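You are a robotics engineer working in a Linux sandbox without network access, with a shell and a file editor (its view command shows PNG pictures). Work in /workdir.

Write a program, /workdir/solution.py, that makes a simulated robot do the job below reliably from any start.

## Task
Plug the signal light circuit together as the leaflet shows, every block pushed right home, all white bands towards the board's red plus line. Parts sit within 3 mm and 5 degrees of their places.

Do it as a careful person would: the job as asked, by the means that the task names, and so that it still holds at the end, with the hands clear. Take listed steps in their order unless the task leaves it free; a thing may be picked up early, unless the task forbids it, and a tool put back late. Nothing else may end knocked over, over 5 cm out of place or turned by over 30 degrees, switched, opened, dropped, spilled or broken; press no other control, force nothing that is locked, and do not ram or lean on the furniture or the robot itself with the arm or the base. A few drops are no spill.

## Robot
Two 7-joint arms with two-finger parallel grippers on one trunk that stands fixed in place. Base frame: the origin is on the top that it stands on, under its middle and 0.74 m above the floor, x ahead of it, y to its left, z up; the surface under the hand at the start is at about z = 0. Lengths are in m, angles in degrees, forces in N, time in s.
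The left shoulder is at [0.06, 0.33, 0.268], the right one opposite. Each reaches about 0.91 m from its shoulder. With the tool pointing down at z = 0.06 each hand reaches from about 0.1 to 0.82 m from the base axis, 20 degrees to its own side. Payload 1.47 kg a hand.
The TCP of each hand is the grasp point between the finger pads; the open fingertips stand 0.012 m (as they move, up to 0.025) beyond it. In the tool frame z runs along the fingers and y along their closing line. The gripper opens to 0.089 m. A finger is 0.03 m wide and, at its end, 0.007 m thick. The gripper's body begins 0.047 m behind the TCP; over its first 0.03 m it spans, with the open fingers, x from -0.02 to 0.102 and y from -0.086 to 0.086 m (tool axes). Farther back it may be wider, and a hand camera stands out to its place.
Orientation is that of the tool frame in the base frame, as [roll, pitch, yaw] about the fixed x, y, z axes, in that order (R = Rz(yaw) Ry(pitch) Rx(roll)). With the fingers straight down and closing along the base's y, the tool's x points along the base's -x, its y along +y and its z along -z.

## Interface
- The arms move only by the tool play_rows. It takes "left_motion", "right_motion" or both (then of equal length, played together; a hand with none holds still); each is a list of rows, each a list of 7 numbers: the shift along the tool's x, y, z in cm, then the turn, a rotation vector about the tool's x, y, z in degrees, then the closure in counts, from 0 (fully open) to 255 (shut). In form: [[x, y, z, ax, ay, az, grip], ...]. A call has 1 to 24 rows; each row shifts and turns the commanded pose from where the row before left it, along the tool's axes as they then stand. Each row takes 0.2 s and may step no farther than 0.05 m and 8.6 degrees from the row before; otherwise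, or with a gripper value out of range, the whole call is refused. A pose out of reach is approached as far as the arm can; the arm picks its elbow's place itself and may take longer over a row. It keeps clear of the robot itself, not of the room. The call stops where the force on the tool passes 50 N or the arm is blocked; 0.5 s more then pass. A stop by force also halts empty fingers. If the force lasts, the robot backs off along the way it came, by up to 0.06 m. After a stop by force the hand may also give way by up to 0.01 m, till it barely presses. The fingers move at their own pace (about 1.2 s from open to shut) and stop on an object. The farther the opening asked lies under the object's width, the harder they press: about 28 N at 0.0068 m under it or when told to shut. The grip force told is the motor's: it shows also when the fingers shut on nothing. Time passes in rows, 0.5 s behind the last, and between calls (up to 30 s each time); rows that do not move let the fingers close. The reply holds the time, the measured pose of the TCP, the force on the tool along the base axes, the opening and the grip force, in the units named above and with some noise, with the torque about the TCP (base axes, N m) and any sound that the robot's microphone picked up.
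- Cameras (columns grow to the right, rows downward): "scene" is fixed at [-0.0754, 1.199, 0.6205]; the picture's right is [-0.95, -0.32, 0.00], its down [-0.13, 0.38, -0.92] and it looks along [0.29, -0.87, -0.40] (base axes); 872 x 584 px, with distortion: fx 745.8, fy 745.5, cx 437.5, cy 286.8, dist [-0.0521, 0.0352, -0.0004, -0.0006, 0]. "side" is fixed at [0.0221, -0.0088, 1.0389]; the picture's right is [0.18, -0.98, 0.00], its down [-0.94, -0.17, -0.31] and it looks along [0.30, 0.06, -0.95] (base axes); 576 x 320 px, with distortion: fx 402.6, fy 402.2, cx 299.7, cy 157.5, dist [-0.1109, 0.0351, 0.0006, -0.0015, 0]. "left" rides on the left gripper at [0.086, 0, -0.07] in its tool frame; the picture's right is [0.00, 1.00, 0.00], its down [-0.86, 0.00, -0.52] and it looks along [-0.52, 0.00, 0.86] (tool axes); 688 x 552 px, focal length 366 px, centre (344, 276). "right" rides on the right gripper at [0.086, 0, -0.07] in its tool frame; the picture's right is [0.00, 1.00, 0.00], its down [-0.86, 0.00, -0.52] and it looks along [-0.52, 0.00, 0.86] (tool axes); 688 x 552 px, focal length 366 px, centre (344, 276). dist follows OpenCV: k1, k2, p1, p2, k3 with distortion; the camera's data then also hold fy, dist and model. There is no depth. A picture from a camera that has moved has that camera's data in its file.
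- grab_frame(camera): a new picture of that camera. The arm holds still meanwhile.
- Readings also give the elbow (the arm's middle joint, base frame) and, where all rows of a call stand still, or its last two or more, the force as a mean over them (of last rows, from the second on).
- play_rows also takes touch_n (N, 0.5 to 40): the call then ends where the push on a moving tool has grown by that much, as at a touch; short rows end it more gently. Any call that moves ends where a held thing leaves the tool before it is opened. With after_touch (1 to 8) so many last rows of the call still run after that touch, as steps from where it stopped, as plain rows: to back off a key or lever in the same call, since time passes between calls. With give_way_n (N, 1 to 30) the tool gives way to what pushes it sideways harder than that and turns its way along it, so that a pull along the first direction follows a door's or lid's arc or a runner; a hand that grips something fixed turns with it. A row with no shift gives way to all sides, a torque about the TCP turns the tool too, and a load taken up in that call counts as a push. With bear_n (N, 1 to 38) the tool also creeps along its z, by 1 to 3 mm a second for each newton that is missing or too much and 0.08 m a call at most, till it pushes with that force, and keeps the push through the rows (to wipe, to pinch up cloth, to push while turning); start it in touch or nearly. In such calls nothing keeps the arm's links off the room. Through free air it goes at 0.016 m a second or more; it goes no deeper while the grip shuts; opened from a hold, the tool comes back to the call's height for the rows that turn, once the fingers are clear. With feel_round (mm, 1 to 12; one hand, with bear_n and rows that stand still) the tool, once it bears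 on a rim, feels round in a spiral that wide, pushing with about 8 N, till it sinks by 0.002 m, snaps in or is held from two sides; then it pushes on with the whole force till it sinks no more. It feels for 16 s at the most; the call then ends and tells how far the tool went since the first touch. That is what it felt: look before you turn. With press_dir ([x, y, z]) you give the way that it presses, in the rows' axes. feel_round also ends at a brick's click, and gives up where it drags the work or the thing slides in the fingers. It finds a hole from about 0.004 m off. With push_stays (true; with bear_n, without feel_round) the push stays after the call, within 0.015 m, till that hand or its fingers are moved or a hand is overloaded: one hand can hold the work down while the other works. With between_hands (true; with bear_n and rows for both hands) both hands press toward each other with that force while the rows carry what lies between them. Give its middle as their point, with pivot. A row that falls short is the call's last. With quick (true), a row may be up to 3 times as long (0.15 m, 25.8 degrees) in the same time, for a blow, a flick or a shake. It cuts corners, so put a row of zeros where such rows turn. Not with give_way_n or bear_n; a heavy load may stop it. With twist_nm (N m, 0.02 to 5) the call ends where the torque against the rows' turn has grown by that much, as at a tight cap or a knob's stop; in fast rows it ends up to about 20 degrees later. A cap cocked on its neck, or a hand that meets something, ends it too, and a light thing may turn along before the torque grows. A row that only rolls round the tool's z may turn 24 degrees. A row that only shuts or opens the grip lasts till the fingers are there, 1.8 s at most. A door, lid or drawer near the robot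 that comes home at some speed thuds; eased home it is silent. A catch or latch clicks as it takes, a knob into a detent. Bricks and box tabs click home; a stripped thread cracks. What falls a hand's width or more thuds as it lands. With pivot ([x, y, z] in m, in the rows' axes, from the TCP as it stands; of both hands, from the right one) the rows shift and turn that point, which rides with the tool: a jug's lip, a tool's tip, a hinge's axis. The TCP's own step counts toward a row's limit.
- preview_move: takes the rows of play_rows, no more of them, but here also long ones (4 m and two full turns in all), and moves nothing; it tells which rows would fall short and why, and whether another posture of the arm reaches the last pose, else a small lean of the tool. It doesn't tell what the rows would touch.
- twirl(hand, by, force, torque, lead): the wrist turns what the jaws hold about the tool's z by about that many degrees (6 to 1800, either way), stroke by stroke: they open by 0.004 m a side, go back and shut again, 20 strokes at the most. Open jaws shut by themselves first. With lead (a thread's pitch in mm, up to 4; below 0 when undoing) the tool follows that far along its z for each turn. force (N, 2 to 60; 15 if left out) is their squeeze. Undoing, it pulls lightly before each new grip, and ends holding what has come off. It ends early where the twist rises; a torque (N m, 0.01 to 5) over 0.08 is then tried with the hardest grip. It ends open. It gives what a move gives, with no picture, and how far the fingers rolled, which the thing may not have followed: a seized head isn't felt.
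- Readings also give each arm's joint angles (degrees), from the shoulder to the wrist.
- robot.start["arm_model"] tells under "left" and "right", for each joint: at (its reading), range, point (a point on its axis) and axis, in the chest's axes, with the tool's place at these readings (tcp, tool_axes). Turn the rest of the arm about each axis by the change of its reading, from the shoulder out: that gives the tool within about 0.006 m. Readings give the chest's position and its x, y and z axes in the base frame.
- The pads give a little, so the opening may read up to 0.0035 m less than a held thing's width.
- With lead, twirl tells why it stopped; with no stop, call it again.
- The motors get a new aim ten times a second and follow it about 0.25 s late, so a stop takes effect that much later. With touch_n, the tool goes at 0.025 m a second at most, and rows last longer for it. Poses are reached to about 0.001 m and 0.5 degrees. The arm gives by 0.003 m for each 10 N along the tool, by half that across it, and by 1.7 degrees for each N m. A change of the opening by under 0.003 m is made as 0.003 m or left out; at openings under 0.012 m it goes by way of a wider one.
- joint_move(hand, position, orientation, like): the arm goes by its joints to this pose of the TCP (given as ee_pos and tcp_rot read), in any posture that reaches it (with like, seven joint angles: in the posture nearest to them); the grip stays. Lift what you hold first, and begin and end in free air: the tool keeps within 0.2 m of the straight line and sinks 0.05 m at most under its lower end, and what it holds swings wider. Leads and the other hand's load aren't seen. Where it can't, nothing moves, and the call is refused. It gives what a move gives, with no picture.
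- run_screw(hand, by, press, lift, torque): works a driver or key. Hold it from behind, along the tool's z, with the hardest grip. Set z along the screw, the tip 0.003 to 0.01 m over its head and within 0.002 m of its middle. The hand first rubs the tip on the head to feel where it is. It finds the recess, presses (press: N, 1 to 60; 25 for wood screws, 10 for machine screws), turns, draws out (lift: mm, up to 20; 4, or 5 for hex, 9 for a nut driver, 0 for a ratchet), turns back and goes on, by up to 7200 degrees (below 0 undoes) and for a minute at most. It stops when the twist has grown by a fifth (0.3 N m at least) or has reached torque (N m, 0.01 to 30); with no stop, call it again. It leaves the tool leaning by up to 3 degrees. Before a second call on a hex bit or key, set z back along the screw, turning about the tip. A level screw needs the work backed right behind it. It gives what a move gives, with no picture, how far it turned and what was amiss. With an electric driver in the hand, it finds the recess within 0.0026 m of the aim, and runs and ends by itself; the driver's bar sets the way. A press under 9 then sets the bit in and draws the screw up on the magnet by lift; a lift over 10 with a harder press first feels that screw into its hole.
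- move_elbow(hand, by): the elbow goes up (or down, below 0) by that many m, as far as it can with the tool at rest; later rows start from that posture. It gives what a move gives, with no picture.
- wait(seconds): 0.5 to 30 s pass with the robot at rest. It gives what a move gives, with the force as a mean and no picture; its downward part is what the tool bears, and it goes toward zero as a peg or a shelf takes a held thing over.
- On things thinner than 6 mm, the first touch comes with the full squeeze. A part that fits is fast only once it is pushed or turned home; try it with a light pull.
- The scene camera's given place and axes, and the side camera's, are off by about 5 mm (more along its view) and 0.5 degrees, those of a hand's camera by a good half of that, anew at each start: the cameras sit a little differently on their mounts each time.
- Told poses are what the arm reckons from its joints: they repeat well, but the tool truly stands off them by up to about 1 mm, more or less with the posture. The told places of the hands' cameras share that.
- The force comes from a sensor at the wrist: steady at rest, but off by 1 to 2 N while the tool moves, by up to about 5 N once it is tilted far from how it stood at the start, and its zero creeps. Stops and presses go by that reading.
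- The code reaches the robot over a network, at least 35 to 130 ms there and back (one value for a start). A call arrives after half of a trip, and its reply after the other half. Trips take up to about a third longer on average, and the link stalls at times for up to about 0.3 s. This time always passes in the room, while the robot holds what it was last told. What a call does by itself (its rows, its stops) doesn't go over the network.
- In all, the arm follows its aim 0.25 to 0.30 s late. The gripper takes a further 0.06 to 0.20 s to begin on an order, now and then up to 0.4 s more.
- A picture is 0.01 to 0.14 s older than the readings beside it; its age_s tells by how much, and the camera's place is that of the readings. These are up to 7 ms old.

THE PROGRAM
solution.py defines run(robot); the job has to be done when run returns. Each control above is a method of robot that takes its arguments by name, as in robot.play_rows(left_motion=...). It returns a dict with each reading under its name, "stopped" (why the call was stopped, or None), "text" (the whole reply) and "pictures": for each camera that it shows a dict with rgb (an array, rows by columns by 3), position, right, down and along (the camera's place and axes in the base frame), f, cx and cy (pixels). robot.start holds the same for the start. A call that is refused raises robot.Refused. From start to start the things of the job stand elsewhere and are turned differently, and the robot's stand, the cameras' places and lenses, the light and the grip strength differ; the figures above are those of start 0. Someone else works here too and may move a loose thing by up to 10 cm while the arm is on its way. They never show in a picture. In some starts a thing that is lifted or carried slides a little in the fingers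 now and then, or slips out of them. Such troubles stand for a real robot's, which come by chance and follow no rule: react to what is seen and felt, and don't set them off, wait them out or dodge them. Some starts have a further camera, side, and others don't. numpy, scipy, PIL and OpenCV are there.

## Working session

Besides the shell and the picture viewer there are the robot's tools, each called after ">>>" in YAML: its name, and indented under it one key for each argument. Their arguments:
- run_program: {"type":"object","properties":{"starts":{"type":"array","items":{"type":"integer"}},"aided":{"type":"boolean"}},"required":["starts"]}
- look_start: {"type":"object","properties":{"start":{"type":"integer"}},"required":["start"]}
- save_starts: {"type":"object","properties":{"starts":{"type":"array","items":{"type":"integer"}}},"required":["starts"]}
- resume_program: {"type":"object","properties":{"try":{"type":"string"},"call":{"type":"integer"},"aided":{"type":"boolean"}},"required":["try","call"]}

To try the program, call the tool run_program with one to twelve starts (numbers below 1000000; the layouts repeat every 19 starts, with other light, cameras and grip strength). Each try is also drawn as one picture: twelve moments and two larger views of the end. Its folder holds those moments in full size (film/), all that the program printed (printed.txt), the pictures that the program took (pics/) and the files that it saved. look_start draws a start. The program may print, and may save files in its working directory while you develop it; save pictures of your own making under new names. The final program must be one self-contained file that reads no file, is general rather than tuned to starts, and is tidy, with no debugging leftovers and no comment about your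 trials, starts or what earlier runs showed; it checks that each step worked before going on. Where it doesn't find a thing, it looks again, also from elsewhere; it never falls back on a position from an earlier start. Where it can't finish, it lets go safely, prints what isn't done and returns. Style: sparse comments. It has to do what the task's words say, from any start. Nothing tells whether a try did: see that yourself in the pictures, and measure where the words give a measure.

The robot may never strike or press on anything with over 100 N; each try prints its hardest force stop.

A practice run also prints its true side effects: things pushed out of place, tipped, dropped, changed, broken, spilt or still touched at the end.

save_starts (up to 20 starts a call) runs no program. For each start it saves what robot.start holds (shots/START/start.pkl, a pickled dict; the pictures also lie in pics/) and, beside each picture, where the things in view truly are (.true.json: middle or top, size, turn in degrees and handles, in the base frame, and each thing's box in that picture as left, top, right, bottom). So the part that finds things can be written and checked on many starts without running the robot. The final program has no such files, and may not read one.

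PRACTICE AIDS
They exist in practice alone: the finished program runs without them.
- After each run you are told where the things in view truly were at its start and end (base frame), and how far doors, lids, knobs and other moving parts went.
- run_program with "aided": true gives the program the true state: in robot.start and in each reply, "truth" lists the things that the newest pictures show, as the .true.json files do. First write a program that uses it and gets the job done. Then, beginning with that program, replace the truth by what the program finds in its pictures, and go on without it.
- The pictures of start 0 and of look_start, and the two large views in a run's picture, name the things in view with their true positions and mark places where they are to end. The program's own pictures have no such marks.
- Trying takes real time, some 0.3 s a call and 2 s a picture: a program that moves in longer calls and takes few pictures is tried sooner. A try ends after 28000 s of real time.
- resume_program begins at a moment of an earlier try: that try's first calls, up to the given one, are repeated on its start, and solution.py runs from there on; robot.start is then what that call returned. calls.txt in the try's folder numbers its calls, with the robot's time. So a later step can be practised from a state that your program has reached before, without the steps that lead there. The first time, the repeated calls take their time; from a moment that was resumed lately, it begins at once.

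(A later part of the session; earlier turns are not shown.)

```bash
cd /workdir; cat src/00_base.py src/10_arm.py src/20_motion.py
```

```text
"""Plugs the signal light circuit together.

Blocks that stand in a rack are taken from above. Blocks that lie on their side are
taken by their ends and passed to the other hand, which then holds them upright.
"""
import itertools
import math
from collections import namedtuple
from functools import cached_property

import cv2
import numpy as np
from scipy.optimize import least_squares
from scipy.spatial.transform import Rotation

HANDS = ("left", "right")
OTHER = {"left": "right", "right": "left"}
SIDE = {"left": 1.0, "right": -1.0}
MM = 0.001


# ---------------------------------------------------------------- poses

def unit(v):
    v = np.asarray(v, float)
    return v / np.linalg.norm(v, axis=-1, keepdims=True)


def pose(position=(0, 0, 0), axes=None):
    T = np.eye(4)
    T[:3, 3] = position
    if axes is not None:
        T[:3, :3] = axes
    return T


def shift(x=0.0, y=0.0, z=0.0):
    return pose((x, y, z))


def turn(axis, degrees):
    return pose(axes=Rotation.from_euler(axis, degrees, degrees=True).as_matrix())


def flat_pose(x, y, z, yaw):
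    return shift(x, y, z) @ turn("z", yaw)


def twist(v):
    """Poses from rows of a shift (m) and a rotation vector (rad)."""
    v = np.asarray(v, float)
    T = np.zeros(v.shape[:-1] + (4, 4))
    T[..., :3, :3] = Rotation.from_rotvec(v[..., 3:]).as_matrix()
    T[..., :3, 3] = v[..., :3]
    T[..., 3, 3] = 1
    return T


def inverse(T):
    return np.linalg.inv(T)


def apply(T, points):
    return points @ np.swapaxes(T[..., :3, :3], -1, -2) + T[..., None, :3, 3]


def rotvec(R):
    return Rotation.from_matrix(R).as_rotvec()


def gap(A, B):
    """Distance (m) and angle (degrees) between two poses."""
    angle = np.linalg.norm(rotvec(A[:3, :3].T @ B[:3, :3]))
    return np.linalg.norm(A[:3, 3] - B[:3, 3]), math.degrees(angle)


def grid(*axes):
    return np.stack(np.meshgrid(*axes, indexing="ij"), -1).reshape(-1, len(axes))


class Box:
    def __init__(self, frame, low, high):
        low, high = np.asarray(low, float), np.asarray(high, float)
        self.frame = frame @ pose((low + high) / 2)
        self.half = (high - low) / 2

    def distance(self, points):
        d = np.abs((points - self.frame[:3, 3]) @ self.frame[:3, :3]) - self.half
        return np.linalg.norm(np.maximum(d, 0), axis=-1) + np.minimum(d.max(-1), 0)

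    def moved(self, T):
        return Box(T @ self.frame, -self.half, self.half)

    def corners(self):
        return apply(self.frame, grid(*[(-h, h) for h in self.half]))

    def skin(self, step):
        points = grid(*[np.linspace(-h, h, max(2, int(2 * h / step) + 2)) for h in self.half])
        return apply(self.frame, points[(np.abs(points) > self.half - 1e-9).any(1)])


TOOL_DOWN = pose(axes=np.diag([-1.0, 1.0, -1.0]))


# ---------------------------------------------------------------- the arms

FULL_WIDTH = 0.088

# Walls and shelf, each as near as the robot may stand to them.
ROOM = [Box(pose(), (-1, -1, -0.1), (1, 1, 0)),
        Box(pose(), (0.63, -1, 0), (1, 1, 1)),
        Box(pose(), (-1, -1, 0), (1, -0.60, 1)),
        Box(pose(), (0.34, -1, 0.605), (1, 1, 1))]
STAND = [Box(pose(), (-0.05, -0.05, 0), (0.05, 0.05, 0.05)),
         Box(pose(), (-0.12, -0.028, 0.05), (0.076, 0.028, 0.109)),
         Box(shift(z=0.1) @ turn("y", -15), (-0.02, -0.02, 0), (0.02, 0.02, 0.8)),
         Box(pose(), (-0.3, -0.06, 0.8), (0.09, 0.06, 1.2))]
FEET = [Box(flat_pose(0.06, side * 0.33, 0, yaw), (-r, -0.42 * r, 0), (r, 0.42 * r, high))
        for side in (-1, 1) for yaw in (0, 45, 90, 135) for r, high in ((0.064, 0.012), (0.047, 0.2))]


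class Trouble(Exception):
    """A step did not work, and things may no longer be where they were."""


class NoWay(Trouble):
    """A step cannot go on as planned, but nothing has been disturbed."""


def tip_depth(width):
    """How far the fingertips stand beyond the TCP; the fingers swing on 55 mm links."""
    return math.sqrt(0.055 ** 2 - (width / 2 - 0.009) ** 2) - 0.030


def gripper_boxes(width):
    w, tip = width / 2, tip_depth(width)
    boxes = []
    for half_turn in (0, 180):
        F = turn("z", half_turn)
        boxes += [Box(F, (-0.0155, w, tip - 0.041), (0.0155, w + 0.007, tip)),
                  Box(F, (-0.009, w, tip - 0.045), (0.009, w + 0.0115, tip - 0.007)),
                  Box(F, (-0.016, w + 0.003, tip - 0.075), (0.016, w + 0.021, tip - 0.035)),
                  Box(F, (-0.008, w, tip - 0.075), (0.008, w + 0.033, tip - 0.045)),
                  Box(F, (-0.008, w, tip - 0.100), (0.008, 0.057 + 0.7 * w, tip - 0.060))]
    return boxes + [Box(pose(), (-0.029, -0.055, -0.09), (0.029, 0.055, -0.045)),
                    Box(pose(), (-0.037, -0.052, -0.16), (0.037, 0.052, -0.09)),
                    Box(pose(), (-0.059, -0.017, -0.12), (-0.03, 0.017, -0.08)),
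                    Box(pose(), (0.03, -0.006, -0.125), (0.09, 0.006, -0.085)),
                    Box(pose(), (0.08, -0.013, -0.098), (0.113, 0.013, -0.064))]


def gripper_balls(width):
    w, tip = width / 2, tip_depth(width)
    balls = [(0.097, 0, -0.081, 0.020), (0.062, 0, -0.105, 0.016), (-0.043, 0, -0.1, 0.027),
             (0, 0, -0.165, 0.050)]
    for s in (-1, 1):
        balls += [(s * 0.008, t * (w + 0.005), tip - z, 0.010) for t in (-1, 1) for z in (0.008, 0.026)]
        balls += [(0, s * (w + 0.012), tip - 0.045, 0.017), (0, s * (0.043 + 0.7 * w), tip - 0.075, 0.017),
                  (0, s * 0.027, -0.072, 0.033), (0, s * 0.018, -0.122, 0.040)]
    return np.array(balls)


class Arm:
    """Kinematics, bulk and present state of one arm."""

    def __init__(self, name, start):
        model, chest = start["arm_model"][name], np.array(start["chest position"])
        self.name = name
        self.zero = np.radians(model["at"])
        self.limits = np.radians(model["range"])
        self.points, self.axes = np.array(model["point"]) + chest, unit(model["axis"])
        self.home = pose(np.array(model["tcp"]) + chest,
                         Rotation.from_matrix(np.array(model["tool_axes"]).T).as_matrix())
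        self.skew = np.cross(np.eye(3), self.axes[:, None])
        self.links, self.balls = self.bulk()
        self.camera_error, self.gains = pose(), np.ones(3)
        self.closure = 0
        self.block = self.grip = self.hold = None
        self.read(start)
        self.aim = self.pose
        camera = start["pictures"][name]
        axes = Rotation.from_matrix(np.array([camera[key] for key in ("right", "down", "along")]).T).as_matrix()
        self.mount = inverse(self.pose) @ pose(camera["position"], axes)

    def read(self, reply):
        def get(key):
            return np.array(reply[f"{self.name}_{key}"], float)
        self.pose = pose(get("ee_pos"), Rotation.from_euler("xyz", get("tcp_rot"), degrees=True).as_matrix())
        self.q = np.radians(get("joint angles"))
        self.width = float(get("gripper_width"))

    @property
    def load(self):
        """Balls in the tool's frame that cover the block in the hand."""
        return None if self.block is None else self.block.balls(self.hold)

    def held_boxes(self):
        return [] if self.block is None else [box.moved(self.pose @ self.hold) for box in self.block.shape.boxes]

    def bulk(self):
        """Balls that cover the links, placed as the arm stands at the start."""
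        shoulder, elbow, wrist, flange = self.points[[1, 3, 4, 6]]
        a2, a4, a6 = self.axes[[1, 3, 5]] * SIDE[self.name] * np.array([[-1], [1], [1]])
        up, along = unit(self.points[2] - shoulder), self.home[:3, 2]
        fore = self.axes[4] * np.sign(self.axes[4] @ (wrist - elbow))
        knee, knuckle = wrist - fore * ((wrist - elbow) @ fore), flange - 0.097 * along
        rows = [(0, shoulder - (0, 0, h), r) for h, r in ((0.245, 0.073), (0.205, 0.073), (0.17, 0.072), (0.135, 0.065),
                                                          (0.10, 0.058), (0.065, 0.060), (0.03, 0.066), (0, 0.068))]
        rows += [(1, shoulder, 0.050), (1, shoulder + 0.05 * a2, 0.046)]
        rows += [(2, shoulder + a * a2 + b * up, 0.047)
                 for a, b in ((0.095, 0), (0.095, 0.06), (0.09, 0.12), (0.04, 0.125), (0, 0.135), (0, 0.19))]
        rows += [(3, (elbow + shoulder + 0.19 * up) / 2, 0.046), (3, elbow, 0.050)]
        rows += [(4, elbow + 0.07 * a4, 0.048)]
        rows += [(4, knee + a * a4 + b * fore, 0.047) for a, b in ((0.07, 0.03), (0.04, 0.08), (0, 0.12), (0, 0.17))]
        rows += [(5, wrist + a * a6 - b * fore, 0.041) for a, b in ((0.025, 0.115), (0.05, 0.06), (0.05, 0), (0, 0))]
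        rows += [(6, (wrist + knuckle) / 2, 0.043), (6, knuckle, 0.043), (6, knuckle + 0.045 * along, 0.042)]
        return np.array([r[0] for r in rows]), np.array([[*r[1], r[2]] for r in rows])

    def frames(self, Q):
        angle = (Q - self.zero)[..., None, None]
        joint = np.tile(np.eye(4), Q.shape + (1, 1))
        joint[..., :3, :3] += np.sin(angle) * self.skew + (1 - np.cos(angle)) * (self.skew @ self.skew)
        joint[..., :3, 3] = self.points - np.einsum("njab,jb->nja", joint[..., :3, :3], self.points)
        frames = np.tile(np.eye(4), (len(Q), 8, 1, 1))
        for j in range(7):
            frames[:, j + 1] = frames[:, j] @ joint[:, j]
        return frames

    def tool(self, Q):
        return self.frames(Q)[:, 7] @ self.home

    def solve(self, goal, seeds, steps=40):
        """Joint angles near the seeds that reach the goal, and which of them do."""
        Q, margin = seeds.copy(), np.radians([8, 8, 8, 3, 8, 8, 7])
        low, high = self.limits[:, 0] + margin, self.limits[:, 1] - margin
        free = np.ones(Q.shape)
        for _ in range(steps):
            F = self.frames(Q)
            T = F[:, 7] @ self.home
            error = np.hstack([goal[..., :3, 3] - T[:, :3, 3],
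                               0.3 * rotvec(goal[..., :3, :3] @ T[:, :3, :3].transpose(0, 2, 1))])
            done = np.abs(error).max(1) < 1e-4
            if done.all():
                break
            axes = np.einsum("njab,jb->nja", F[:, :7, :3, :3], self.axes)
            points = np.einsum("njab,jb->nja", F[:, :7, :3, :3], self.points) + F[:, :7, :3, 3]
            J = np.concatenate([np.cross(axes, T[:, None, :3, 3] - points), 0.3 * axes], 2)
            Jf = J * free[..., None]
            step = (Jf @ np.linalg.solve(J.transpose(0, 2, 1) @ Jf + 2e-4 * np.eye(6), error[..., None]))[..., 0]
            Q += step * np.minimum(1, 0.4 / (np.abs(step).max(1, keepdims=True) + 1e-9))
            free = np.where((Q < low) | (Q > high), 0.02, 1.0)
            Q = np.clip(Q, low, high)
        return Q, done

    def within(self, Q):
        return np.clip(Q, self.limits[:, 0] + 0.15, self.limits[:, 1] - 0.15)

    def legs(self, q):
        """Ends of ever shorter parts of the straight joint move to q that keep the tool near a straight line."""
        t = np.linspace(0, 1, 15)[:, None]
        for share in (1, 0.6, 0.45, 0.3):
            end = q if share == 1 else self.q + share * (q - self.q)
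            tips = self.tool(self.q + t * (end - self.q))[:, :3, 3]
            bow = np.linalg.norm(tips - tips[0] - t * (tips[-1] - tips[0]), axis=1).max()
            if share == 0.3 or bow < 0.15 and tips[:, 2].min() > min(tips[0, 2], tips[-1, 2]) - 0.035:
                yield end

    def seeds(self, goal):
        wrist = goal[:3, 3] - 0.25 * goal[:3, 2] - self.points[0]
        heading = math.atan2(wrist[1], wrist[0]) * self.axes[0, 2]
        rows = [(heading - swing, 0.0, swing, 2.3, roll, bend, spin)
                for swing in (0, -0.45, 0.45, -0.9, 0.9)
                for roll, bend in ((0, 1.0), (1.2, 0.9), (-1.2, 0.9))
                for spin in (-2.2, 0, 2.2)]
        return np.vstack([rows, self.q])

    def steady(self, Q):
        """Which postures have the wrist ahead of the shoulder; others may not be taken up as asked."""
        F = self.frames(Q)
        wrist = apply(F[:, 5], self.points[None, 4])[:, 0] - self.points[0]
        ahead = F[:, 1, :3, :3] @ np.cross(self.axes[1], (0, 0, 1))
        return (wrist * ahead).sum(1) > 0.06

    def strain(self, Q):
        """How far postures are from an easy one, with the elbow up and every joint well inside its range."""
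        room = np.minimum(Q - self.limits[:, 0], self.limits[:, 1] - Q)
        return (0.5 * Q[:, 2] ** 2 + 0.15 * Q[:, 4] ** 2 + 0.2 * Q[:, 1] ** 2
                + 3 * (np.maximum(0, 0.4 - room) ** 2).sum(1) + 4 * np.maximum(0, 0.45 - Q[:, 5]) ** 2)

    def body(self, Q, width=None, load=None):
        """Centres (per posture) and radii of all balls, and the link that each belongs to."""
        F = self.frames(Q)
        hand = gripper_balls(self.width if width is None else width)
        if load is not None:
            hand = np.vstack([hand, load])
        arm = apply(F[:, self.links], self.balls[:, None, :3])[:, :, 0]
        return (np.concatenate([arm, apply(F[:, 7] @ self.home, hand[:, :3])], 1),
                np.r_[self.balls[:, 3], hand[:, 3]], np.r_[self.links, np.full(len(hand), 7)])

    def clearance(self, Q, boxes, other=None, width=None, load=None, fingers=True):
        """The least gap of each posture to the boxes, to the other arm's balls and to the arm itself."""
        centres, radii, links = self.body(Q, width, load)
        bulky = (links >= 2) & (fingers | (radii > 0.018))
        least = np.min([(box.distance(centres[:, bulky]) - radii[bulky]).min(1) for box in boxes], 0)
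        if other is not None:
            least = np.minimum(least, ball_gap(centres[:, links >= 2], radii[links >= 2], other[0], other[1]))
        for outer, inner in ((links >= 5, links <= 2), (links == 7, links == 4)):
            own = ball_gap(centres[:, outer], radii[outer], centres[:, inner], radii[inner])
            least = np.minimum(least, own)
        return least


def box_gaps(tools, parts, boxes):
    """For each tool pose, the gap from each of the tool's parts to the nearest box, by separating axes."""
    halves, sizes = np.array([box.half for box in boxes])[:, None], np.array([part.half for part in parts])
    relative = inverse(np.array([box.frame for box in boxes])) @ tools[:, None]
    R, centres = relative[..., :3, :3], apply(relative, np.array([part.frame[:3, 3] for part in parts]))
    theirs = np.abs(centres) - halves - sizes @ np.abs(R).swapaxes(-1, -2)
    ours = np.abs(centres @ R) - sizes - halves @ np.abs(R)
    return np.maximum(theirs, ours).max(-1).min(1)


def gripper_gap(tools, width, boxes):
    """The gripper's least gap to the boxes, with a further margin round all but the fingers."""
    margins = np.array([0, 0, 2, 2, 2] * 2 + [5] * 5) * MM
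    return (box_gaps(tools, gripper_boxes(width), boxes) - margins).min(1)


def ball_gap(a, ra, b, rb):
    square = (a ** 2).sum(-1)[:, :, None] + (b ** 2).sum(-1)[:, None] - 2 * a @ b.transpose(0, 2, 1)
    return (np.sqrt(np.maximum(square, 0)) - ra[:, None] - rb).min((1, 2))


# ---------------------------------------------------------------- moving

FOLDED = np.array([0, -0.6, 0, 2.45, 0, 1.25, 0])
# Hands travel above all that may stand on the table, wherever it has got to.
CLUTTER = Box(pose(), (-1, -1, 0), (1, 1, 0.074))
TRAVEL_HEIGHT = 0.098
Way = namedtuple("Way", "cost poses postures")


class Mover:
    """Moves the arms clear of the room, of each other and of the boxes that obstacles() gives."""

    def __init__(self, robot, obstacles):
        self.robot, self.obstacles = robot, obstacles
        self.arms = {name: Arm(name, robot.start) for name in HANDS}
        self.random = np.random.default_rng(0)
        self.text = ""

    def other(self, arm):
        return self.arms[OTHER[arm.name]]

    def note(self, reply):
        self.text = reply["text"]
        for arm in self.arms.values():
            arm.read(reply)
        return reply["stopped"]

    def rest(self):
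        self.note(self.robot.wait(seconds=0.5))

    def play(self, arm, rows, **options):
        rows = [[float(v) for v in row] + [arm.closure] for row in rows]
        return self.note(self.robot.play_rows(**{arm.name + "_motion": rows}, **options))

    def set_width(self, arm, width):
        arm.closure = 255 if width <= 0 else int(np.clip(round((0.0893 - width) / 0.000352), 0, 255))
        self.play(arm, [np.zeros(6)])

    def slide(self, arm, goal, step=0.03, **options):
        """Go straight to the goal. Returns whether the tool got there."""
        begin = arm.aim
        distance, angle = gap(begin, goal)
        count = max(1, math.ceil(distance / step), math.ceil(angle / 8))
        move, spin = (goal[:3, 3] - begin[:3, 3]) / count, rotvec(begin[:3, :3].T @ goal[:3, :3]) / count
        rows = [np.r_[100 * move @ begin[:3, :3] @ Rotation.from_rotvec(spin * k).as_matrix(), np.degrees(spin)]
                for k in range(count)]
        stopped = None
        while rows and not stopped:
            stopped, rows = self.play(arm, rows[:24], **options), rows[24:]
        if stopped and "row's line" in stopped and distance > 0:
            way = unit(move)
            arm.aim = pose(begin[:3, 3] + way * ((arm.pose[:3, 3] - begin[:3, 3]) @ way), goal[:3, :3])
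        elif stopped or "short by" in self.text:
            arm.aim = arm.pose
        else:
            arm.aim = goal
        return arm.aim is goal

    def must_slide(self, arm, goal, step=0.03, **options):
        if self.slide(arm, goal, step, **options):
            return
        if "short by" in self.text:
            raise NoWay(f"the {arm.name} hand's goal is out of reach")
        raise Trouble(f"the {arm.name} hand met something")

    def rise(self, arm, goal, **options):
        """Go up to the goal; where the robot's own foot is in the way, up and away from it."""
        if not self.slide(arm, goal, 0.015, **options) and "robot's body" in self.text:
            foot = min((each.points[0] for each in self.arms.values()), key=lambda p: abs(p[1] - goal[1, 3]))
            self.slide(arm, pose(0.04 * unit((goal[:3, 3] - foot) * (1, 1, 0))) @ goal, 0.01, touch_n=10)
        return arm.pose[2, 3] > goal[2, 3] - 0.01

    def bulk_of(self, arm):
        return arm.body(arm.q[None], load=arm.load)

    def foot_of(self, arm):
        return arm.balls[None, arm.links == 0, :3], arm.balls[arm.links == 0, 3]

    def boxes(self):
        return ROOM + STAND + self.obstacles()

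    def postures(self, arm, goal, boxes, other=None, width=None, load=None, least=0.008):
        """Postures that reach the goal clear of everything, best first, with their costs."""
        Q, done = arm.solve(goal, arm.seeds(goal))
        Q = Q[done]
        if not len(Q):
            return Q, np.zeros(0)
        clear = arm.clearance(Q, boxes, other, width, load)
        cost = arm.strain(Q) + 30 * np.maximum(0, 0.035 - clear) + 0.03 * np.abs(Q - arm.q).max(1)
        order = [i for i in np.argsort(cost) if clear[i] > least]
        return Q[order], cost[order]

    def reach(self, arm, poses, width, load=None):
        """The cost and postures of the easiest way to slide through these poses, or None."""
        boxes, foot = self.boxes(), self.foot_of(self.other(arm))
        Q, cost = self.postures(arm, poses[0], boxes, foot, width, load)
        chain, cost = [Q[:8]], cost[:8]
        for goal in poses[1:]:
            if np.isfinite(cost).any():
                Q, done = arm.solve(goal, chain[-1])
                done &= arm.clearance(Q, boxes, foot, width, fingers=False) > 0.004
                done &= np.abs(Q - chain[-1]).max(1) < 0.7
                chain, cost = chain + [Q], np.where(done, cost + 0.6 / len(poses[1:]) * arm.strain(Q), np.inf)
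        if np.isfinite(cost).any():
            return Way(cost.min(), poses, [Q[cost.argmin()] for Q in chain])
        return None

    def route(self, arm, goal):
        """Postures between which straight joint moves are free, or None."""
        boxes, other = self.boxes() + [CLUTTER], self.bulk_of(self.other(arm))

        def clear(Q):
            return arm.clearance(Q, boxes, other, load=arm.load)

        def free(a, b):
            Q = np.linspace(a, b, int(np.abs(b - a).max() / 0.05) + 3)
            gaps = clear(Q)
            run = np.r_[0, np.cumsum(np.linalg.norm(np.diff(arm.tool(Q)[:, :3, 3], axis=0), axis=1))]
            need = np.minimum(0.018, np.minimum(gaps[0] + 0.1 * run, gaps[-1] + 0.1 * (run[-1] - run)) - 0.003)
            return bool((gaps > need).all())

        if free(arm.q, goal):
            return [goal]
        ends = np.array([arm.q, goal])
        raised, done = arm.solve(shift(z=0.07) @ arm.tool(ends), ends)
        mix = self.random.random((150, 1))
        vias = ends[0] + mix * (ends[1] - ends[0])
        vias[:, 1:6] += self.random.random((150, 1)) * (FOLDED - vias)[:, 1:6]
        vias += self.random.normal(size=vias.shape) * np.linspace(0.05, 0.5, 150)[:, None]
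        vias = arm.within(vias)
        vias = np.vstack([raised[done & (clear(raised) > 0.003)], vias[arm.steady(vias) & (clear(vias) > 0.03)]])
        length = np.linalg.norm(vias[:, None] - ends, axis=2).sum(1)
        first, last = [], []
        for via in vias[np.argsort(length)][:70]:
            out, back = free(arm.q, via), free(via, goal)
            if out and back:
                return [via, goal]
            first += [via] * out
            last += [via] * back
        pairs = sorted(itertools.product(first, last), key=lambda p: np.abs(p[0] - p[1]).sum())
        return next(([a, b, goal] for a, b in pairs[:100] if free(a, b)), None)

    def travel(self, arm, goal, q):
        """Go by the joints to a pose in free air. Returns whether there was a way."""
        way = self.route(arm, q)
        for _ in range(10):
            for end in arm.legs(way[0]) if way else ():
                if self.swing(arm, goal if end is q else arm.tool(end[None])[0], end):
                    break
            else:
                return False
            if end is q:
                return True
            if np.abs(arm.q - end).max() > 0.06:
                way = self.route(arm, q)
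            elif end is way[0]:
                way = way[1:]
        return False

    def swing(self, arm, goal, q):
        try:
            stopped = self.note(self.robot.joint_move(
                hand=arm.name, position=goal[:3, 3].tolist(), like=np.degrees(q).tolist(),
                orientation=Rotation.from_matrix(goal[:3, :3]).as_euler("xyz", degrees=True).tolist()))
        except self.robot.Refused:
            return False
        arm.aim = arm.pose if stopped else goal
        if stopped:
            raise Trouble(stopped.split(";")[0])
        return True

    def make_room(self, arm, Q, wanted=0.05):
        """Fold the other arm back, by as little as will do, out of the way of these postures."""
        other = self.other(arm)
        centres, radii, links = arm.body(np.array(Q), load=arm.load)
        centres, radii = centres[:, links > 0].reshape(1, -1, 3), np.tile(radii[links > 0], len(Q))

        def room(P):
            theirs, sizes, parts = other.body(P, load=other.load)
            return ball_gap(theirs[:, parts > 1], sizes[parts > 1], centres, radii)

        if room(other.q[None])[0] > wanted:
            return
        rests = np.radians(self.random.uniform((-90, -50, -10, 35, -5, 40, 0), (50, -5, 10, 150, 5, 115, 0), (900, 7)))
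        rests[:, 6] = other.q[6]
        rests = other.within(rests[other.steady(rests)])
        boxes = self.boxes() + [CLUTTER.moved(shift(z=0.08))]
        rests = rests[other.clearance(rests, boxes, self.bulk_of(arm), load=other.load) > 0.03]
        cost = np.linalg.norm(rests - other.q, axis=1) + 60 * np.maximum(0, wanted + 0.04 - room(rests))
        for q in rests[np.argsort(cost)[:4]]:
            if self.travel(other, other.tool(q[None])[0], q):
                return

    def visit(self, arm, goal, q=None, then=()):
        """Travel to the goal, with the other arm clear of it and of the postures that follow."""
        options = [] if q is None else [q]
        options += list(self.postures(arm, goal, self.boxes(), self.foot_of(self.other(arm)), load=arm.load)[0][:3])
        for q in options:
            self.make_room(arm, [q, *then])
            if self.travel(arm, goal, q):
                return
            self.make_room(arm, np.linspace(arm.q, q, 5), 0.08)
            if self.travel(arm, goal, q):
                return
        raise NoWay(f"the {arm.name} arm found no way")
```

```bash
cd /workdir; cat src/50_grips.py src/60_job.py
```

```text
# ---------------------------------------------------------------- choosing how to take a block

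# The tool's pose is in the block's frame. A block is held to "plug" it in, to "pass" it on or to "shift" it.
Grip = namedtuple("Grip", "cost use tool width opening")
Pick = namedtuple("Pick", "cost arm block grip way")
USE_COST = {"plug": 0.0, "pass": 1.5, "shift": 4.0}
AWKWARD = 3.8


def contact(shape, axis):
    """The width of a block along this axis, and the points of its middle plane behind which pads can bear."""
    body = shape.boxes[0]
    if axis == 2:
        level = shape.bounds.frame[2, 3]
        return 2 * shape.bounds.half[2], np.array([(x, y, level) for x in (-0.002, 0.002) for y in (-0.0115, 0.0115)])
    spans = [[0] if a == axis else np.linspace(-h, h, 9) * 0.9 for a, h in enumerate(body.half)]
    return 2 * body.half[axis], grid(*spans) + shape.middle


def face_grip(flip):
    """The plain grip from above, on the two broad faces."""
    return Grip(0.0, "plug", shift(z=0.004 + tip_depth(0.021)) @ turn("z", 90 + flip) @ TOOL_DOWN, 0.021, 0.033)


def end_grip(T):
    """The plain grip from above on the two ends of a lying block, with the camera over the pins."""
    side = np.sign(T[2, 0])
    axes = np.array([(0, 0, -1), (0, -side, 0), (-side, 0, 0)]).T
    return Grip(0.0, "pass", pose((side * 0.017, 0, 0.008), axes), 0.036, 0.048)


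def leaves_room(tools, least=0.0015):
    """Which grips on a block's ends leave room for the other hand's face grip."""
    taker = face_grip(0)
    return gripper_gap(tools, 0.036, [box.moved(taker.tool) for box in gripper_boxes(taker.opening)]) > least


def grips(block, boxes):
    """For each way in which the open fingers get round the block, the best grip."""
    up, found = block.pose[2, :3], []
    for axis, angle, flip in itertools.product(range(3), range(0, 360, 15), (1, -1)):
        across = flip * np.eye(3)[axis]
        along = np.roll([0, math.cos(math.radians(angle)), math.sin(math.radians(angle))], axis)
        lean = math.degrees(math.acos(np.clip(-along @ up, -1, 1)))
        if lean > 50 or abs(up[axis]) > 0.6:
            continue
        axes = np.array([np.cross(across, along), across, along]).T
        width, points = contact(block.shape, axis)
        ends = points.mean(0) + grid(np.arange(-15, 16, 3), [0], (13, 10, 7, 5, 2, -1, -4)) * MM @ axes.T
        tools = np.array([pose(end - along * tip_depth(width), axes) for end in ends])
        on_pad = (points - ends[:, None]) @ axes
        share = ((np.abs(on_pad[..., 0]) < 0.0145) & (on_pad[..., 2] < -0.0005)).mean(1)
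        cost = 1 - share + 0.3 * (lean / 30) ** 2 + 15 * np.abs(on_pad[..., 0].mean(1))
        use, usable = "shift", share > (0.99 if axis == 2 else 0.22)
        if axis < 2 and along[2] < -0.7:
            use, cost = "plug", cost + 3 * (1 + along[2]) + 1.2 * axis
            usable &= ends[:, 2] - 0.015 * abs(axes[2, 0]) > 0.0035
        elif axis == 1 and axes[2, 0] < -0.8 and along[2] > -0.3:
            use = "pass"
            usable &= leaves_room(tools)
        tools, options = tools[usable], []
        for margin, extra in ((0.006, 0), (0.004, 0.05), (0.0025, 0.5)) if len(tools) else ():
            opening = min(width + 2 * margin, FULL_WIDTH)
            room = np.minimum(*(gripper_gap(block.pose @ tools, w, boxes) for w in (opening, width + 0.005)))
            total = np.where(room > 0.0014, cost[usable] + extra + 300 * np.maximum(0, 0.0024 - room), np.inf)
            options.append(Grip(total.min() + USE_COST[use], use, tools[total.argmin()], width, opening))
        found += sorted((grip for grip in options if np.isfinite(grip.cost)), key=lambda grip: grip.cost)[:1]
    return found


def presses(block):
    """Poses of the shut fingertips on the back of a lying block, the flat ones first."""
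    back = flat_pose(*block.middle + (0, 0, 0.0105), math.degrees(math.atan2(*block.pose[1::-1, 1])))
    leans = [turn(axis, sign * lean) @ pose(sign * np.array(edge)) for lean in (15, 30, 40) for sign in (1, -1)
             for axis, edge in (("x", (0, 0.007, 0)), ("y", (-0.015, 0, 0)))]
    for lean, along, heading in itertools.product([pose(), *leans], (0, 0.005, -0.005), (0, 180, 90, 270)):
        yield back @ shift(along) @ turn("z", heading) @ lean @ shift(z=tip_depth(0)) @ TOOL_DOWN


def raised(tool, load=None):
    """The pose straight above, at which the fingers and what they hold can travel."""
    balls = gripper_balls(0.03) if load is None else np.vstack([gripper_balls(0.03), load])
    return shift(z=max(0.02, TRAVEL_HEIGHT - (apply(tool, balls[:, :3])[:, 2] - balls[:, 3]).min())) @ tool


def cheapest(options):
    return min((option for option in options if option), key=lambda option: option[0], default=None)


class Planner:
    def __init__(self, mover, world):
        self.mover, self.world = mover, world
        self.arms = list(mover.arms.values())
        self.tried = []

    def doubt(self, tool):
        """A pose of the tool that has been tried in vain counts as dearer."""
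        return 1.5 * sum(gap(tool, T)[0] < 0.01 and gap(tool, T)[1] < 10 for T in self.tried)

    def way_in(self, arm, tool, opening):
        near = tool @ shift(z=-0.03)
        return self.mover.reach(arm, [raised(near), near, tool], opening)

    def way_down(self, arm, block, tool, width, places):
        """The cost and the way of putting the block at the easiest of these places, and that place."""
        load, options = block.balls(inverse(tool)), []
        for T in places:
            if gripper_gap((T @ tool)[None], width + 0.008, self.world.surroundings(T[:3, 3], block))[0] > 0.0005:
                way = self.mover.reach(arm, [raised(T @ tool, load), T @ tool], width, load)
                options.append(way and (way.cost + self.doubt(T @ tool), way, T))
        return cheapest(options)

    def seats(self, block, slot):
        return [self.world.board @ flat_pose(*slot, 0, flip) for flip in ((0,) if banded(block.kind) else (0, 180))]

    def pick(self, blocks, slot, uses=tuple(USE_COST)):
        """The cheapest of all ways to take one of these blocks."""
        options = [(grip.cost + self.doubt(block.pose @ grip.tool), block, grip) for block in blocks
                   for grip in grips(block, self.world.surroundings(block.middle)) if grip.use in uses]
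        best = None
        for (cost, block, grip), arm in itertools.product(sorted(options, key=lambda option: option[0]), self.arms):
            if best and cost > best.cost:
                break
            way = self.way_in(arm, block.pose @ grip.tool, grip.opening)
            if way and grip.use == "plug":
                then = self.way_down(arm, block, grip.tool, grip.width, self.seats(block, slot))
            elif way and grip.use == "shift":
                then = self.free_spot(arm, block, grip.tool, grip.width, block.pose)
            else:
                then = way and (0.0,)
            best = cheapest([best, then and Pick(cost + way.cost + then[0], arm, block, grip, way)])
        return best

    def passable(self, block, T):
        """Whether a block that lay at T could be taken by its ends."""
        grip = end_grip(T)
        ways = (self.way_in(arm, T @ grip.tool, grip.opening) for arm in self.arms)
        return (gripper_gap((T @ grip.tool)[None], grip.opening, self.world.walls(T[:3, 3], block))[0] > 0.003
                and any(way and way.cost < 1 for way in ways))

    def slides(self, block, walls, turns):
        """Free straight paths, as moves of the whole, that take a lying block to where it is passable; best first."""
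        middle, grip = block.middle, end_grip(block.pose)
        steps = grid(*[np.arange(-11, 12) * 0.014] * 2, [0], [0], [0], np.radians(turns))
        for top, half in self.world.supports()[1:]:
            if over(top, half, middle[None])[0]:
                steps = steps[over(top, half, middle + steps[:, :3], -0.012)]
        room = gripper_gap(pose(middle) @ twist(steps) @ pose(-middle) @ block.pose @ grip.tool, grip.opening, walls)
        effort = np.linalg.norm(steps * (1, 1, 0, 0, 0, 0.06), axis=1) + 6 * np.maximum(0, 0.010 - room)
        for k in np.argsort(effort):
            path = pose(middle) @ twist(np.linspace(0, steps[k], 12)) @ pose(-middle)
            if room[k] > 0.003 and steps[k].any():
                gaps = box_gaps(path @ block.pose, block.shape.boxes, walls).min(1)
                if gaps.min() > min(gaps[0] - 0.0005, 0.002) and self.passable(block, path[-1] @ block.pose):
                    yield path

    def drag(self, block):
        """An arm and its way that slide a lying block into the open by the fingertips on its back."""
        if abs(block.pose[2, 0]) < 0.97:
            return None
        walls = self.world.walls(block.middle, block)
        tools = [tool for tool in presses(block) if gripper_gap(tool[None], 0, walls)[0] > 0.002]
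        tools.sort(key=self.doubt)
        options = ((arm, tool, self.mover.reach(arm, [raised(tool), tool], 0)) for tool in tools for arm in self.arms)
        options = list(itertools.islice((option for option in options if option[2]), 12))
        upright = any(tool[2, 2] < -0.99 for _, tool, _ in options)
        paths = self.slides(block, walls, (0, -20, 20, -40, 40) if upright else (0,))
        for path in itertools.islice(paths, 12 if options else 0):
            best = None
            for rank, (arm, tool, way) in enumerate(options):
                if (path[-1, 0, 0] > 0.99 or tool[2, 2] < -0.99) and gripper_gap(path @ tool, 0, walls).min() > 0.002:
                    way = self.mover.reach(arm, [*way.poses, *(path[3::4] @ tool)], 0)
                    best = cheapest([best, way and Pick(way.cost + 0.1 * rank, arm, block, None, way)])
            if best:
                return best
        return None

    def free_spot(self, arm, block, tool, width, T):
        """Where to lay a block that is now at T. One held by its faces is stood on its pins, to tip over."""
        others = [*self.world.obstacles(block), *STAND, *FEET]
        upright = abs(tool[0, 1]) > 0.7
        rests = RESTS[(np.abs(RESTS[:, 2, 2 if upright else 0]) > 0.9) & ((RESTS @ tool)[:, 2, 2] < -0.6)]
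        spots = grid(np.arange(0.15, 0.43, 0.02), np.arange(-0.36, 0.37, 0.02), [0.01])
        spots = spots[np.min([box.distance(spots) for box in others], 0) > 0.042]
        places = np.array([shift(x, y) @ rest for x, y, _ in spots for rest in rests]).reshape(-1, 4, 4)
        if not len(places):
            return None
        fingers = np.vstack([box.corners() for box in gripper_boxes(width)[:6:5]])
        places[:, 2, 3] -= np.minimum(apply(places, block.shape.bounds.corners())[..., 2].min(1),
                                      apply(places @ tool, fingers)[..., 2].min(1) - 0.002)
        places = places[box_gaps(places, [block.shape.bounds], others)[:, 0] > 0.022]
        turned = np.linalg.norm(places[:, :3, :3] - T[:3, :3], axis=(1, 2))
        effort = 5 * np.linalg.norm(places[:, :3, 3] - T[:3, 3], axis=1) + 0.1 * turned + 3 * np.abs(places[:, 1, 3])
        for place in places[np.argsort(effort)][:90:3]:
            down = self.way_down(arm, block, tool, width, [place])
            if down and (upright or self.passable(block, place)):
                return down
        return None

    def meeting(self, giver, tool, takes):
        """Where the hands meet in a V: cost, the giver's way, the taker's way and which of these grips it uses."""
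        taker, side, best = self.mover.other(giver), SIDE[giver.name], None
        for x, z, tilt, yaw in ((0.32, 0.22, 45, 0), (0.30, 0.24, 30, 0), (0.28, 0.26, 45, 25), (0.28, 0.26, 45, -25)):
            T = flat_pose(x, 0, z, yaw) @ turn("x", side * tilt) @ turn("z", -90 * side * np.sign(tool[0, 2]))
            give = self.mover.reach(giver, [T @ tool, T @ tool @ shift(z=-0.07)], 0.046)
            for grip in takes if give else ():
                poses = [T @ grip.tool @ shift(z=-back) for back in (0.075, 0.03, 0)]
                take = self.mover.reach(taker, poses, grip.opening)
                cost = grip.cost + give.cost + self.doubt(T @ tool)
                best = cheapest([best, take and (cost + take.cost, give, take, grip)])
            if best and best[0] < 1.5:
                break
        return best

    def passing(self, giver, slot):
        taker, block, takes = self.mover.other(giver), giver.block, []
        for grip in (face_grip(0), face_grip(180)):
            then = self.way_down(taker, block, grip.tool, grip.width, self.seats(block, slot))
            takes += [grip._replace(cost=then[0])] if then else []
        return self.meeting(giver, inverse(giver.hold), takes)

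    def showing(self, holder):
        return self.meeting(self.mover.other(holder), end_grip(turn("y", -90)).tool, [face_grip(0), face_grip(180)])


# ---------------------------------------------------------------- the job

# Where a hand's camera looks from: x, y towards its own side, z, and the turn of the tool about the vertical.
SURVEY = ((0.19, 0.10, 0.31, 0), (0.19, 0.32, 0.31, 0), (0.35, 0.32, 0.31, 0), (0.35, 0.10, 0.31, 0))
FURTHER = ((0.33, 0.04, 0.27, 150), (0.33, 0.22, 0.27, 180), (0.33, 0.42, 0.27, -150), (0.26, 0.36, 0.27, 60),
           (0.27, 0.20, 0.25, 0), (0.30, 0.0, 0.25, -30))
PIN = 0.015
ATTEMPTS = 20


def squared(tool, grip, T):
    """The pose in the tool's frame of a block at T, once the pads have squared it."""
    error = inverse(tool) @ T @ grip.tool
    return twist([error[0, 3], 0, error[2, 3], 0, rotvec(error[:3, :3])[1], 0]) @ inverse(grip.tool)


def height_of(arm):
    """How far above the board the block in this hand is."""
    return (arm.pose @ arm.hold)[2, 3] - BOARD_TOP


class Job:
    def __init__(self, robot):
        self.robot, self.world = robot, World()
        self.mover = Mover(robot, self.world.obstacles)
        self.planner = Planner(self.mover, self.world)
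        self.arms = list(self.mover.arms.values())
        self.calibrated = self.surveyed = False
        self.close_ups = []

    # Looking

    def look(self, arm):
        self.mover.rest()
        other = self.mover.other(arm)
        screens = [box.moved(other.pose) for box in gripper_boxes(other.width)]
        return View(self.robot.grab_frame(camera=arm.name)["pictures"][arm.name], arm, screens)

    def look_from(self, arm, tools):
        views = []
        for tool in tools:
            try:
                self.mover.visit(arm, tool)
            except NoWay:
                continue
            views.append(self.look(arm))
            views[-1].screens += [box for holder in self.arms for box in holder.held_boxes()]
        return views

    def look_round(self, places):
        views = []
        for arm in self.arms:
            if arm.block is None and arm.closure:
                self.mover.set_width(arm, FULL_WIDTH + 0.002)
            side, eye = SIDE[arm.name], turn("y", 15) @ TOOL_DOWN @ pose(-arm.mount[:3, 3])
            views += self.look_from(arm, [flat_pose(x, side * y, z, side * yaw) @ eye for x, y, z, yaw in places])
        return views

    def over_board(self, yaws):
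        return [flat_pose(*self.world.board[:2, 3], 0.145, yaw) @ TOOL_DOWN @ shift(-0.02) for yaw in yaws]

    def survey(self, kind, slot):
        """Find the board, the racks, the leaflet and the loose blocks afresh."""
        world = self.world
        views = self.look_round(SURVEY)
        if not world.find_board(views):
            views = self.look_round(FURTHER)
            if not world.find_board(views):
                raise Trouble("the board was not found")
        world.blocks = [block for block in world.blocks if block.slot]
        world.find_leaflet(views)
        if not self.calibrated:
            near = [view for arm in self.arms for view in self.look_from(arm, self.over_board((60, 180, -60)))]
            self.calibrated = world.calibrate(views + near)
        if not self.calibrated or not world.track_board(views):
            raise Trouble("the pictures of the board do not agree")
        world.find_racks(views)
        world.find_leaflet(views)
        views, self.close_ups = views + self.close_ups, []
        world.find_blocks(views)
        if not (world.spare(kind) or world.held or world.at(slot)):
            world.find_blocks(views + self.look_round(FURTHER))
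        self.surveyed = True

    def check_grip(self, arm):
        if arm.block and abs(arm.width - arm.grip.width) > 0.004:
            kind = arm.block.kind
            self.world.held.remove(arm.block)
            arm.block = None
            raise Trouble(f"the {kind} is not in the {arm.name} hand")

    def check_hold(self, arm, views):
        """See how the block sits between the pads. One picture tells only how far it has sunk."""
        self.check_grip(arm)
        shape, T = arm.block.shape, arm.pose @ arm.hold
        for scale, count in ((1, 240), (0.25, 120)):
            spread, axes = ((0, 0, 4, 0, 0, 0), None) if len(views) == 1 else ((4, 0, 4, 0, 10, 0), arm.pose[:3, :3])
            T = refine(shape, views, T, scale * np.array(spread), axes, (), 6, count, faces=0.3)
        arm.hold = inverse(arm.pose) @ T

    def inspect(self, arm):
        """Show the block's pins to the other hand's camera."""
        viewer, plan = self.mover.other(arm), self.planner.showing(arm)
        if plan:
            _, watch, show, _ = plan
            self.mover.visit(arm, show.poses[-1], show.postures[-1])
            if self.mover.travel(viewer, watch.poses[-1], watch.postures[-1]):
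                self.check_hold(arm, [self.look(viewer), self.look(arm)])

    # Handling

    def hover(self, pick):
        """Go above the block and see that it is still there."""
        arm, block, way = pick.arm, pick.block, pick.way
        self.planner.tried.append(way.poses[-1 if pick.grip else 1])
        self.mover.set_width(arm, pick.grip.opening if pick.grip else 0)
        self.mover.visit(arm, way.poses[0], way.postures[0], way.postures[1:])
        before, view = block.pose, self.look(arm)
        if not self.world.find_again(view, block) or gap(before, block.pose)[0] > 0.004:
            self.close_ups = [view]
            raise Trouble(f"the {block.kind} is not where it was")
        if gap(before, block.pose)[1] > 12:
            raise NoWay(f"the {block.kind} is turned another way")

    def close_on(self, arm, block, grip):
        tool = block.pose @ grip.tool
        self.mover.must_slide(arm, tool @ shift(z=-0.03), touch_n=6)
        self.mover.must_slide(arm, tool, 0.01, touch_n=6)
        hold = squared(arm.pose, grip, block.pose)
        self.mover.set_width(arm, 0)
        if abs(arm.width - grip.width) > 0.003:
            self.mover.set_width(arm, grip.opening)
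            raise Trouble(f"the {arm.name} hand did not get hold of the {block.kind}")
        arm.block, arm.grip, arm.hold = block, grip, hold

    def take(self, pick):
        self.hover(pick)
        self.close_on(pick.arm, pick.block, pick.grip)
        self.world.blocks.remove(pick.block)
        self.world.held.append(pick.block)

    def lift(self, arm):
        if not self.mover.rise(arm, raised(arm.aim, arm.load)):
            raise Trouble(f"the {arm.name} hand did not get up")
        self.check_grip(arm)

    def let_go(self, arm, T, slot=None):
        block, arm.block = arm.block, None
        self.mover.set_width(arm, arm.grip.width + 0.008)
        self.world.held.remove(block)
        self.world.blocks.append(block)
        block.pose, block.slot = T, slot
        self.lift(arm)

    def carry(self, arm, way):
        self.mover.visit(arm, way.poses[0], way.postures[0], way.postures[1:])
        self.check_grip(arm)

    def drag(self, pick):
        arm, block, before = pick.arm, pick.block, pick.block.pose
        self.hover(pick)
        begin, end = (block.pose @ inverse(before) @ T for T in (pick.way.poses[1], pick.way.poses[-1]))
        self.mover.must_slide(arm, shift(z=0.005) @ begin, touch_n=6)
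        if self.mover.slide(arm, shift(z=-0.009) @ arm.aim, 0.003, touch_n=3):
            raise Trouble(f"the fingertips did not meet the {block.kind}")
        self.mover.slide(arm, end @ inverse(begin) @ arm.aim, 0.003, bear_n=8, press_dir=(-begin[2, :3]).tolist())
        arm.aim, block.pose = arm.pose, end @ inverse(begin) @ block.pose
        self.lift(arm)
        if not self.world.find_again(self.look(arm), block):
            raise Trouble(f"the {block.kind} did not follow the fingertips")

    def fetch(self, kind, slot):
        blocks = self.world.in_the_way(slot) or self.world.spare(kind)
        pick = self.planner.pick(blocks, slot)
        drag = (pick is None or pick.cost > AWKWARD) and cheapest(self.planner.drag(block) for block in blocks)
        if drag:
            self.drag(drag)
        elif pick:
            self.take(pick)
            self.lift(pick.arm)
        else:
            raise Trouble(f"there is no way to take the {kind}" if blocks else f"the {kind} was not found")

    def put_down(self, arm):
        block = arm.block
        down = self.planner.free_spot(arm, block, inverse(arm.hold), arm.grip.width, arm.pose @ arm.hold)
        if down is None:
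            raise Trouble(f"there is no place to put the {block.kind} down")
        _, way, place = down
        self.carry(arm, way)
        self.mover.slide(arm, shift(z=-0.002) @ way.poses[-1], 0.01, touch_n=4)
        self.let_go(arm, shift(z=-apply(place, block.shape.bounds.corners())[:, 2].min()) @ place)
        self.surveyed = abs(place[2, 0]) > 0.9 and self.world.find_again(self.look(arm), block)

    def hand_over(self, giver, slot):
        taker, block = self.mover.other(giver), giver.block
        plan = self.planner.passing(giver, slot)
        if plan is None:
            return self.put_down(giver)
        _, give, take, grip = plan
        self.planner.tried.append(give.poses[0])
        self.mover.set_width(taker, grip.opening)
        self.carry(giver, give)
        if not self.mover.travel(taker, take.poses[0], take.postures[0]):
            raise NoWay(f"the {taker.name} arm found no way to the other hand")
        self.check_hold(giver, [self.look(giver), self.look(taker)])
        if not leaves_room(inverse(giver.hold)[None], -0.003)[0]:
            return self.put_down(giver)
        block.pose = giver.pose @ giver.hold
        try:
            self.close_on(taker, block, grip)
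        except Trouble:
            self.mover.slide(taker, take.poses[0], 0.01, touch_n=10)
            raise
        giver.block = None
        self.mover.set_width(giver, 0.046)
        self.mover.must_slide(giver, giver.aim @ shift(z=-0.07), 0.01, touch_n=10)
        self.check_hold(taker, [self.look(giver), self.look(taker)])

    def plug(self, arm, slot):
        block, world = arm.block, self.world
        down = self.planner.way_down(arm, block, inverse(arm.hold), arm.grip.width, self.planner.seats(block, slot))
        if down is None or world.in_the_way(slot):
            return self.put_down(arm)
        _, way, seat = down
        seat = inverse(world.board) @ seat
        self.planner.tried.append(way.poses[-1])
        self.carry(arm, way)
        view = self.look(arm)
        self.check_hold(arm, [view])
        if not world.track_board([view], arm.held_boxes()):
            raise Trouble("the board is not where it was")
        seat = world.board @ seat
        arrived = self.mover.slide(arm, shift(z=PIN + 0.006) @ seat @ inverse(arm.hold), touch_n=6)
        self.check_grip(arm)
        if not arrived and height_of(arm) > PIN + 0.012:
            raise Trouble(f"the {block.kind} met something above the board")
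        if not self.push_home(arm, seat, slot):
            self.lift(arm)
            self.inspect(arm)

    def push(self, arm, force):
        """Push the block straight down with this force, then ease off. Returns whether it snapped in."""
        loaded = self.mover.slide(arm, shift(z=-max(height_of(arm), 0) - 0.016) @ arm.aim, 0.003, touch_n=force)
        snapped = "snap" in self.mover.text
        if loaded:
            self.mover.slide(arm, pose(arm.pose[:3, 3], arm.aim[:3, :3]))
        self.check_grip(arm)
        return snapped

    def push_home(self, arm, seat, slot):
        """Push till the block snaps in, and let go. Returns False, still holding it, if the pins find no holes."""
        block, snapped = arm.block, self.push(arm, 22)
        if not snapped and height_of(arm) > 0.009:
            self.mover.play(arm, np.zeros((2, 6)), bear_n=20, feel_round=5, press_dir=(-arm.aim[2, :3]).tolist())
            arm.aim, snapped = arm.pose, "snap" in self.mover.text
            if not snapped and height_of(arm) > 0.009:
                return False
        if not snapped or height_of(arm) > 0.003:
            snapped |= self.push(arm, 32)
        self.let_go(arm, seat, slot)
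        height = self.world.seat_height([self.look(arm)], block)
        if height is None and not snapped:
            self.world.blocks.remove(block)
            raise Trouble(f"the {block.kind} is not in its place")
        block.home = height is None or height < (0.0045 if snapped else 0.0015)
        return True

    def press_again(self, block):
        slot, seat = block.slot, block.pose
        pick = self.planner.pick([block], slot, ("plug",))
        if pick is None:
            raise Trouble(f"there is no way to press on the {block.kind}")
        block.slot = None
        self.take(pick)
        if not self.push_home(pick.arm, seat, slot):
            self.lift(pick.arm)

    # The steps

    def advance(self, kind, slot):
        """Do the next thing that this step needs."""
        arm, placed = next((arm for arm in self.arms if arm.block), None), self.world.at(slot)
        if not self.surveyed:
            self.survey(kind, slot)
        elif arm is None:
            self.press_again(placed) if placed else self.fetch(kind, slot)
        elif arm.block.kind != kind or arm.grip.use == "shift":
            self.put_down(arm)
        elif arm.grip.use == "pass":
            self.hand_over(arm, slot)
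        else:
            self.plug(arm, slot)

    def recover(self):
        """Get the hands up and find out what they hold."""
        self.mover.rest()
        for arm in self.arms:
            if arm.block and abs(arm.width - arm.grip.width) > 0.004:
                self.world.held.remove(arm.block)
                arm.block, self.surveyed = None, False
            goal = raised(arm.aim, arm.load)
            if goal[2, 3] - arm.aim[2, 3] > 0.021:
                self.mover.rise(arm, goal, touch_n=25)

    def attempt(self, action, *arguments):
        try:
            action(*arguments)
        except Trouble as trouble:
            print(f"Starting afresh: {trouble}.")
            self.surveyed &= isinstance(trouble, NoWay)
            self.recover()
            return False
        return True

    def do_step(self, kind, slot):
        self.planner.tried.clear()
        for _ in range(ATTEMPTS):
            if not self.world.done(slot):
                self.attempt(self.advance, kind, slot)
        return self.world.done(slot)

    def check_board(self):
        """See that every block stands right home in its place."""
        world = self.world
        if not self.surveyed:
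            self.survey(*CIRCUIT[-1])
        arm = self.mover.arms["left" if world.board[1, 3] > 0 else "right"]
        views = self.look_from(arm, self.over_board((180, 60, -60)))
        if not views or not world.track_board(views):
            raise Trouble("the board is not where it was")
        for block in world.blocks:
            height = world.seat_height(views, block)
            block.home = height is not None and height < 0.002

    def left_to_do(self):
        return [kind for kind, slot in CIRCUIT if not self.world.done(slot)]

    def run(self):
        for arm in self.arms:
            x, _, z = arm.aim[:3, 3]
            self.mover.slide(arm, shift(min(-0.03, 0.33 - x), 0, min(-0.01, 0.25 - z)) @ arm.aim, 0.04)
        for _ in range(3):
            if not all(self.do_step(kind, slot) for kind, slot in CIRCUIT):
                break
            if self.attempt(self.check_board) and not self.left_to_do():
                break
        for arm in self.arms * 2:
            if arm.block:
                self.attempt(self.put_down, arm)
        print(f"Not done: {', '.join(self.left_to_do())}." if self.left_to_do() else "The circuit is complete.")


def run(robot):
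    Job(robot).run()
```

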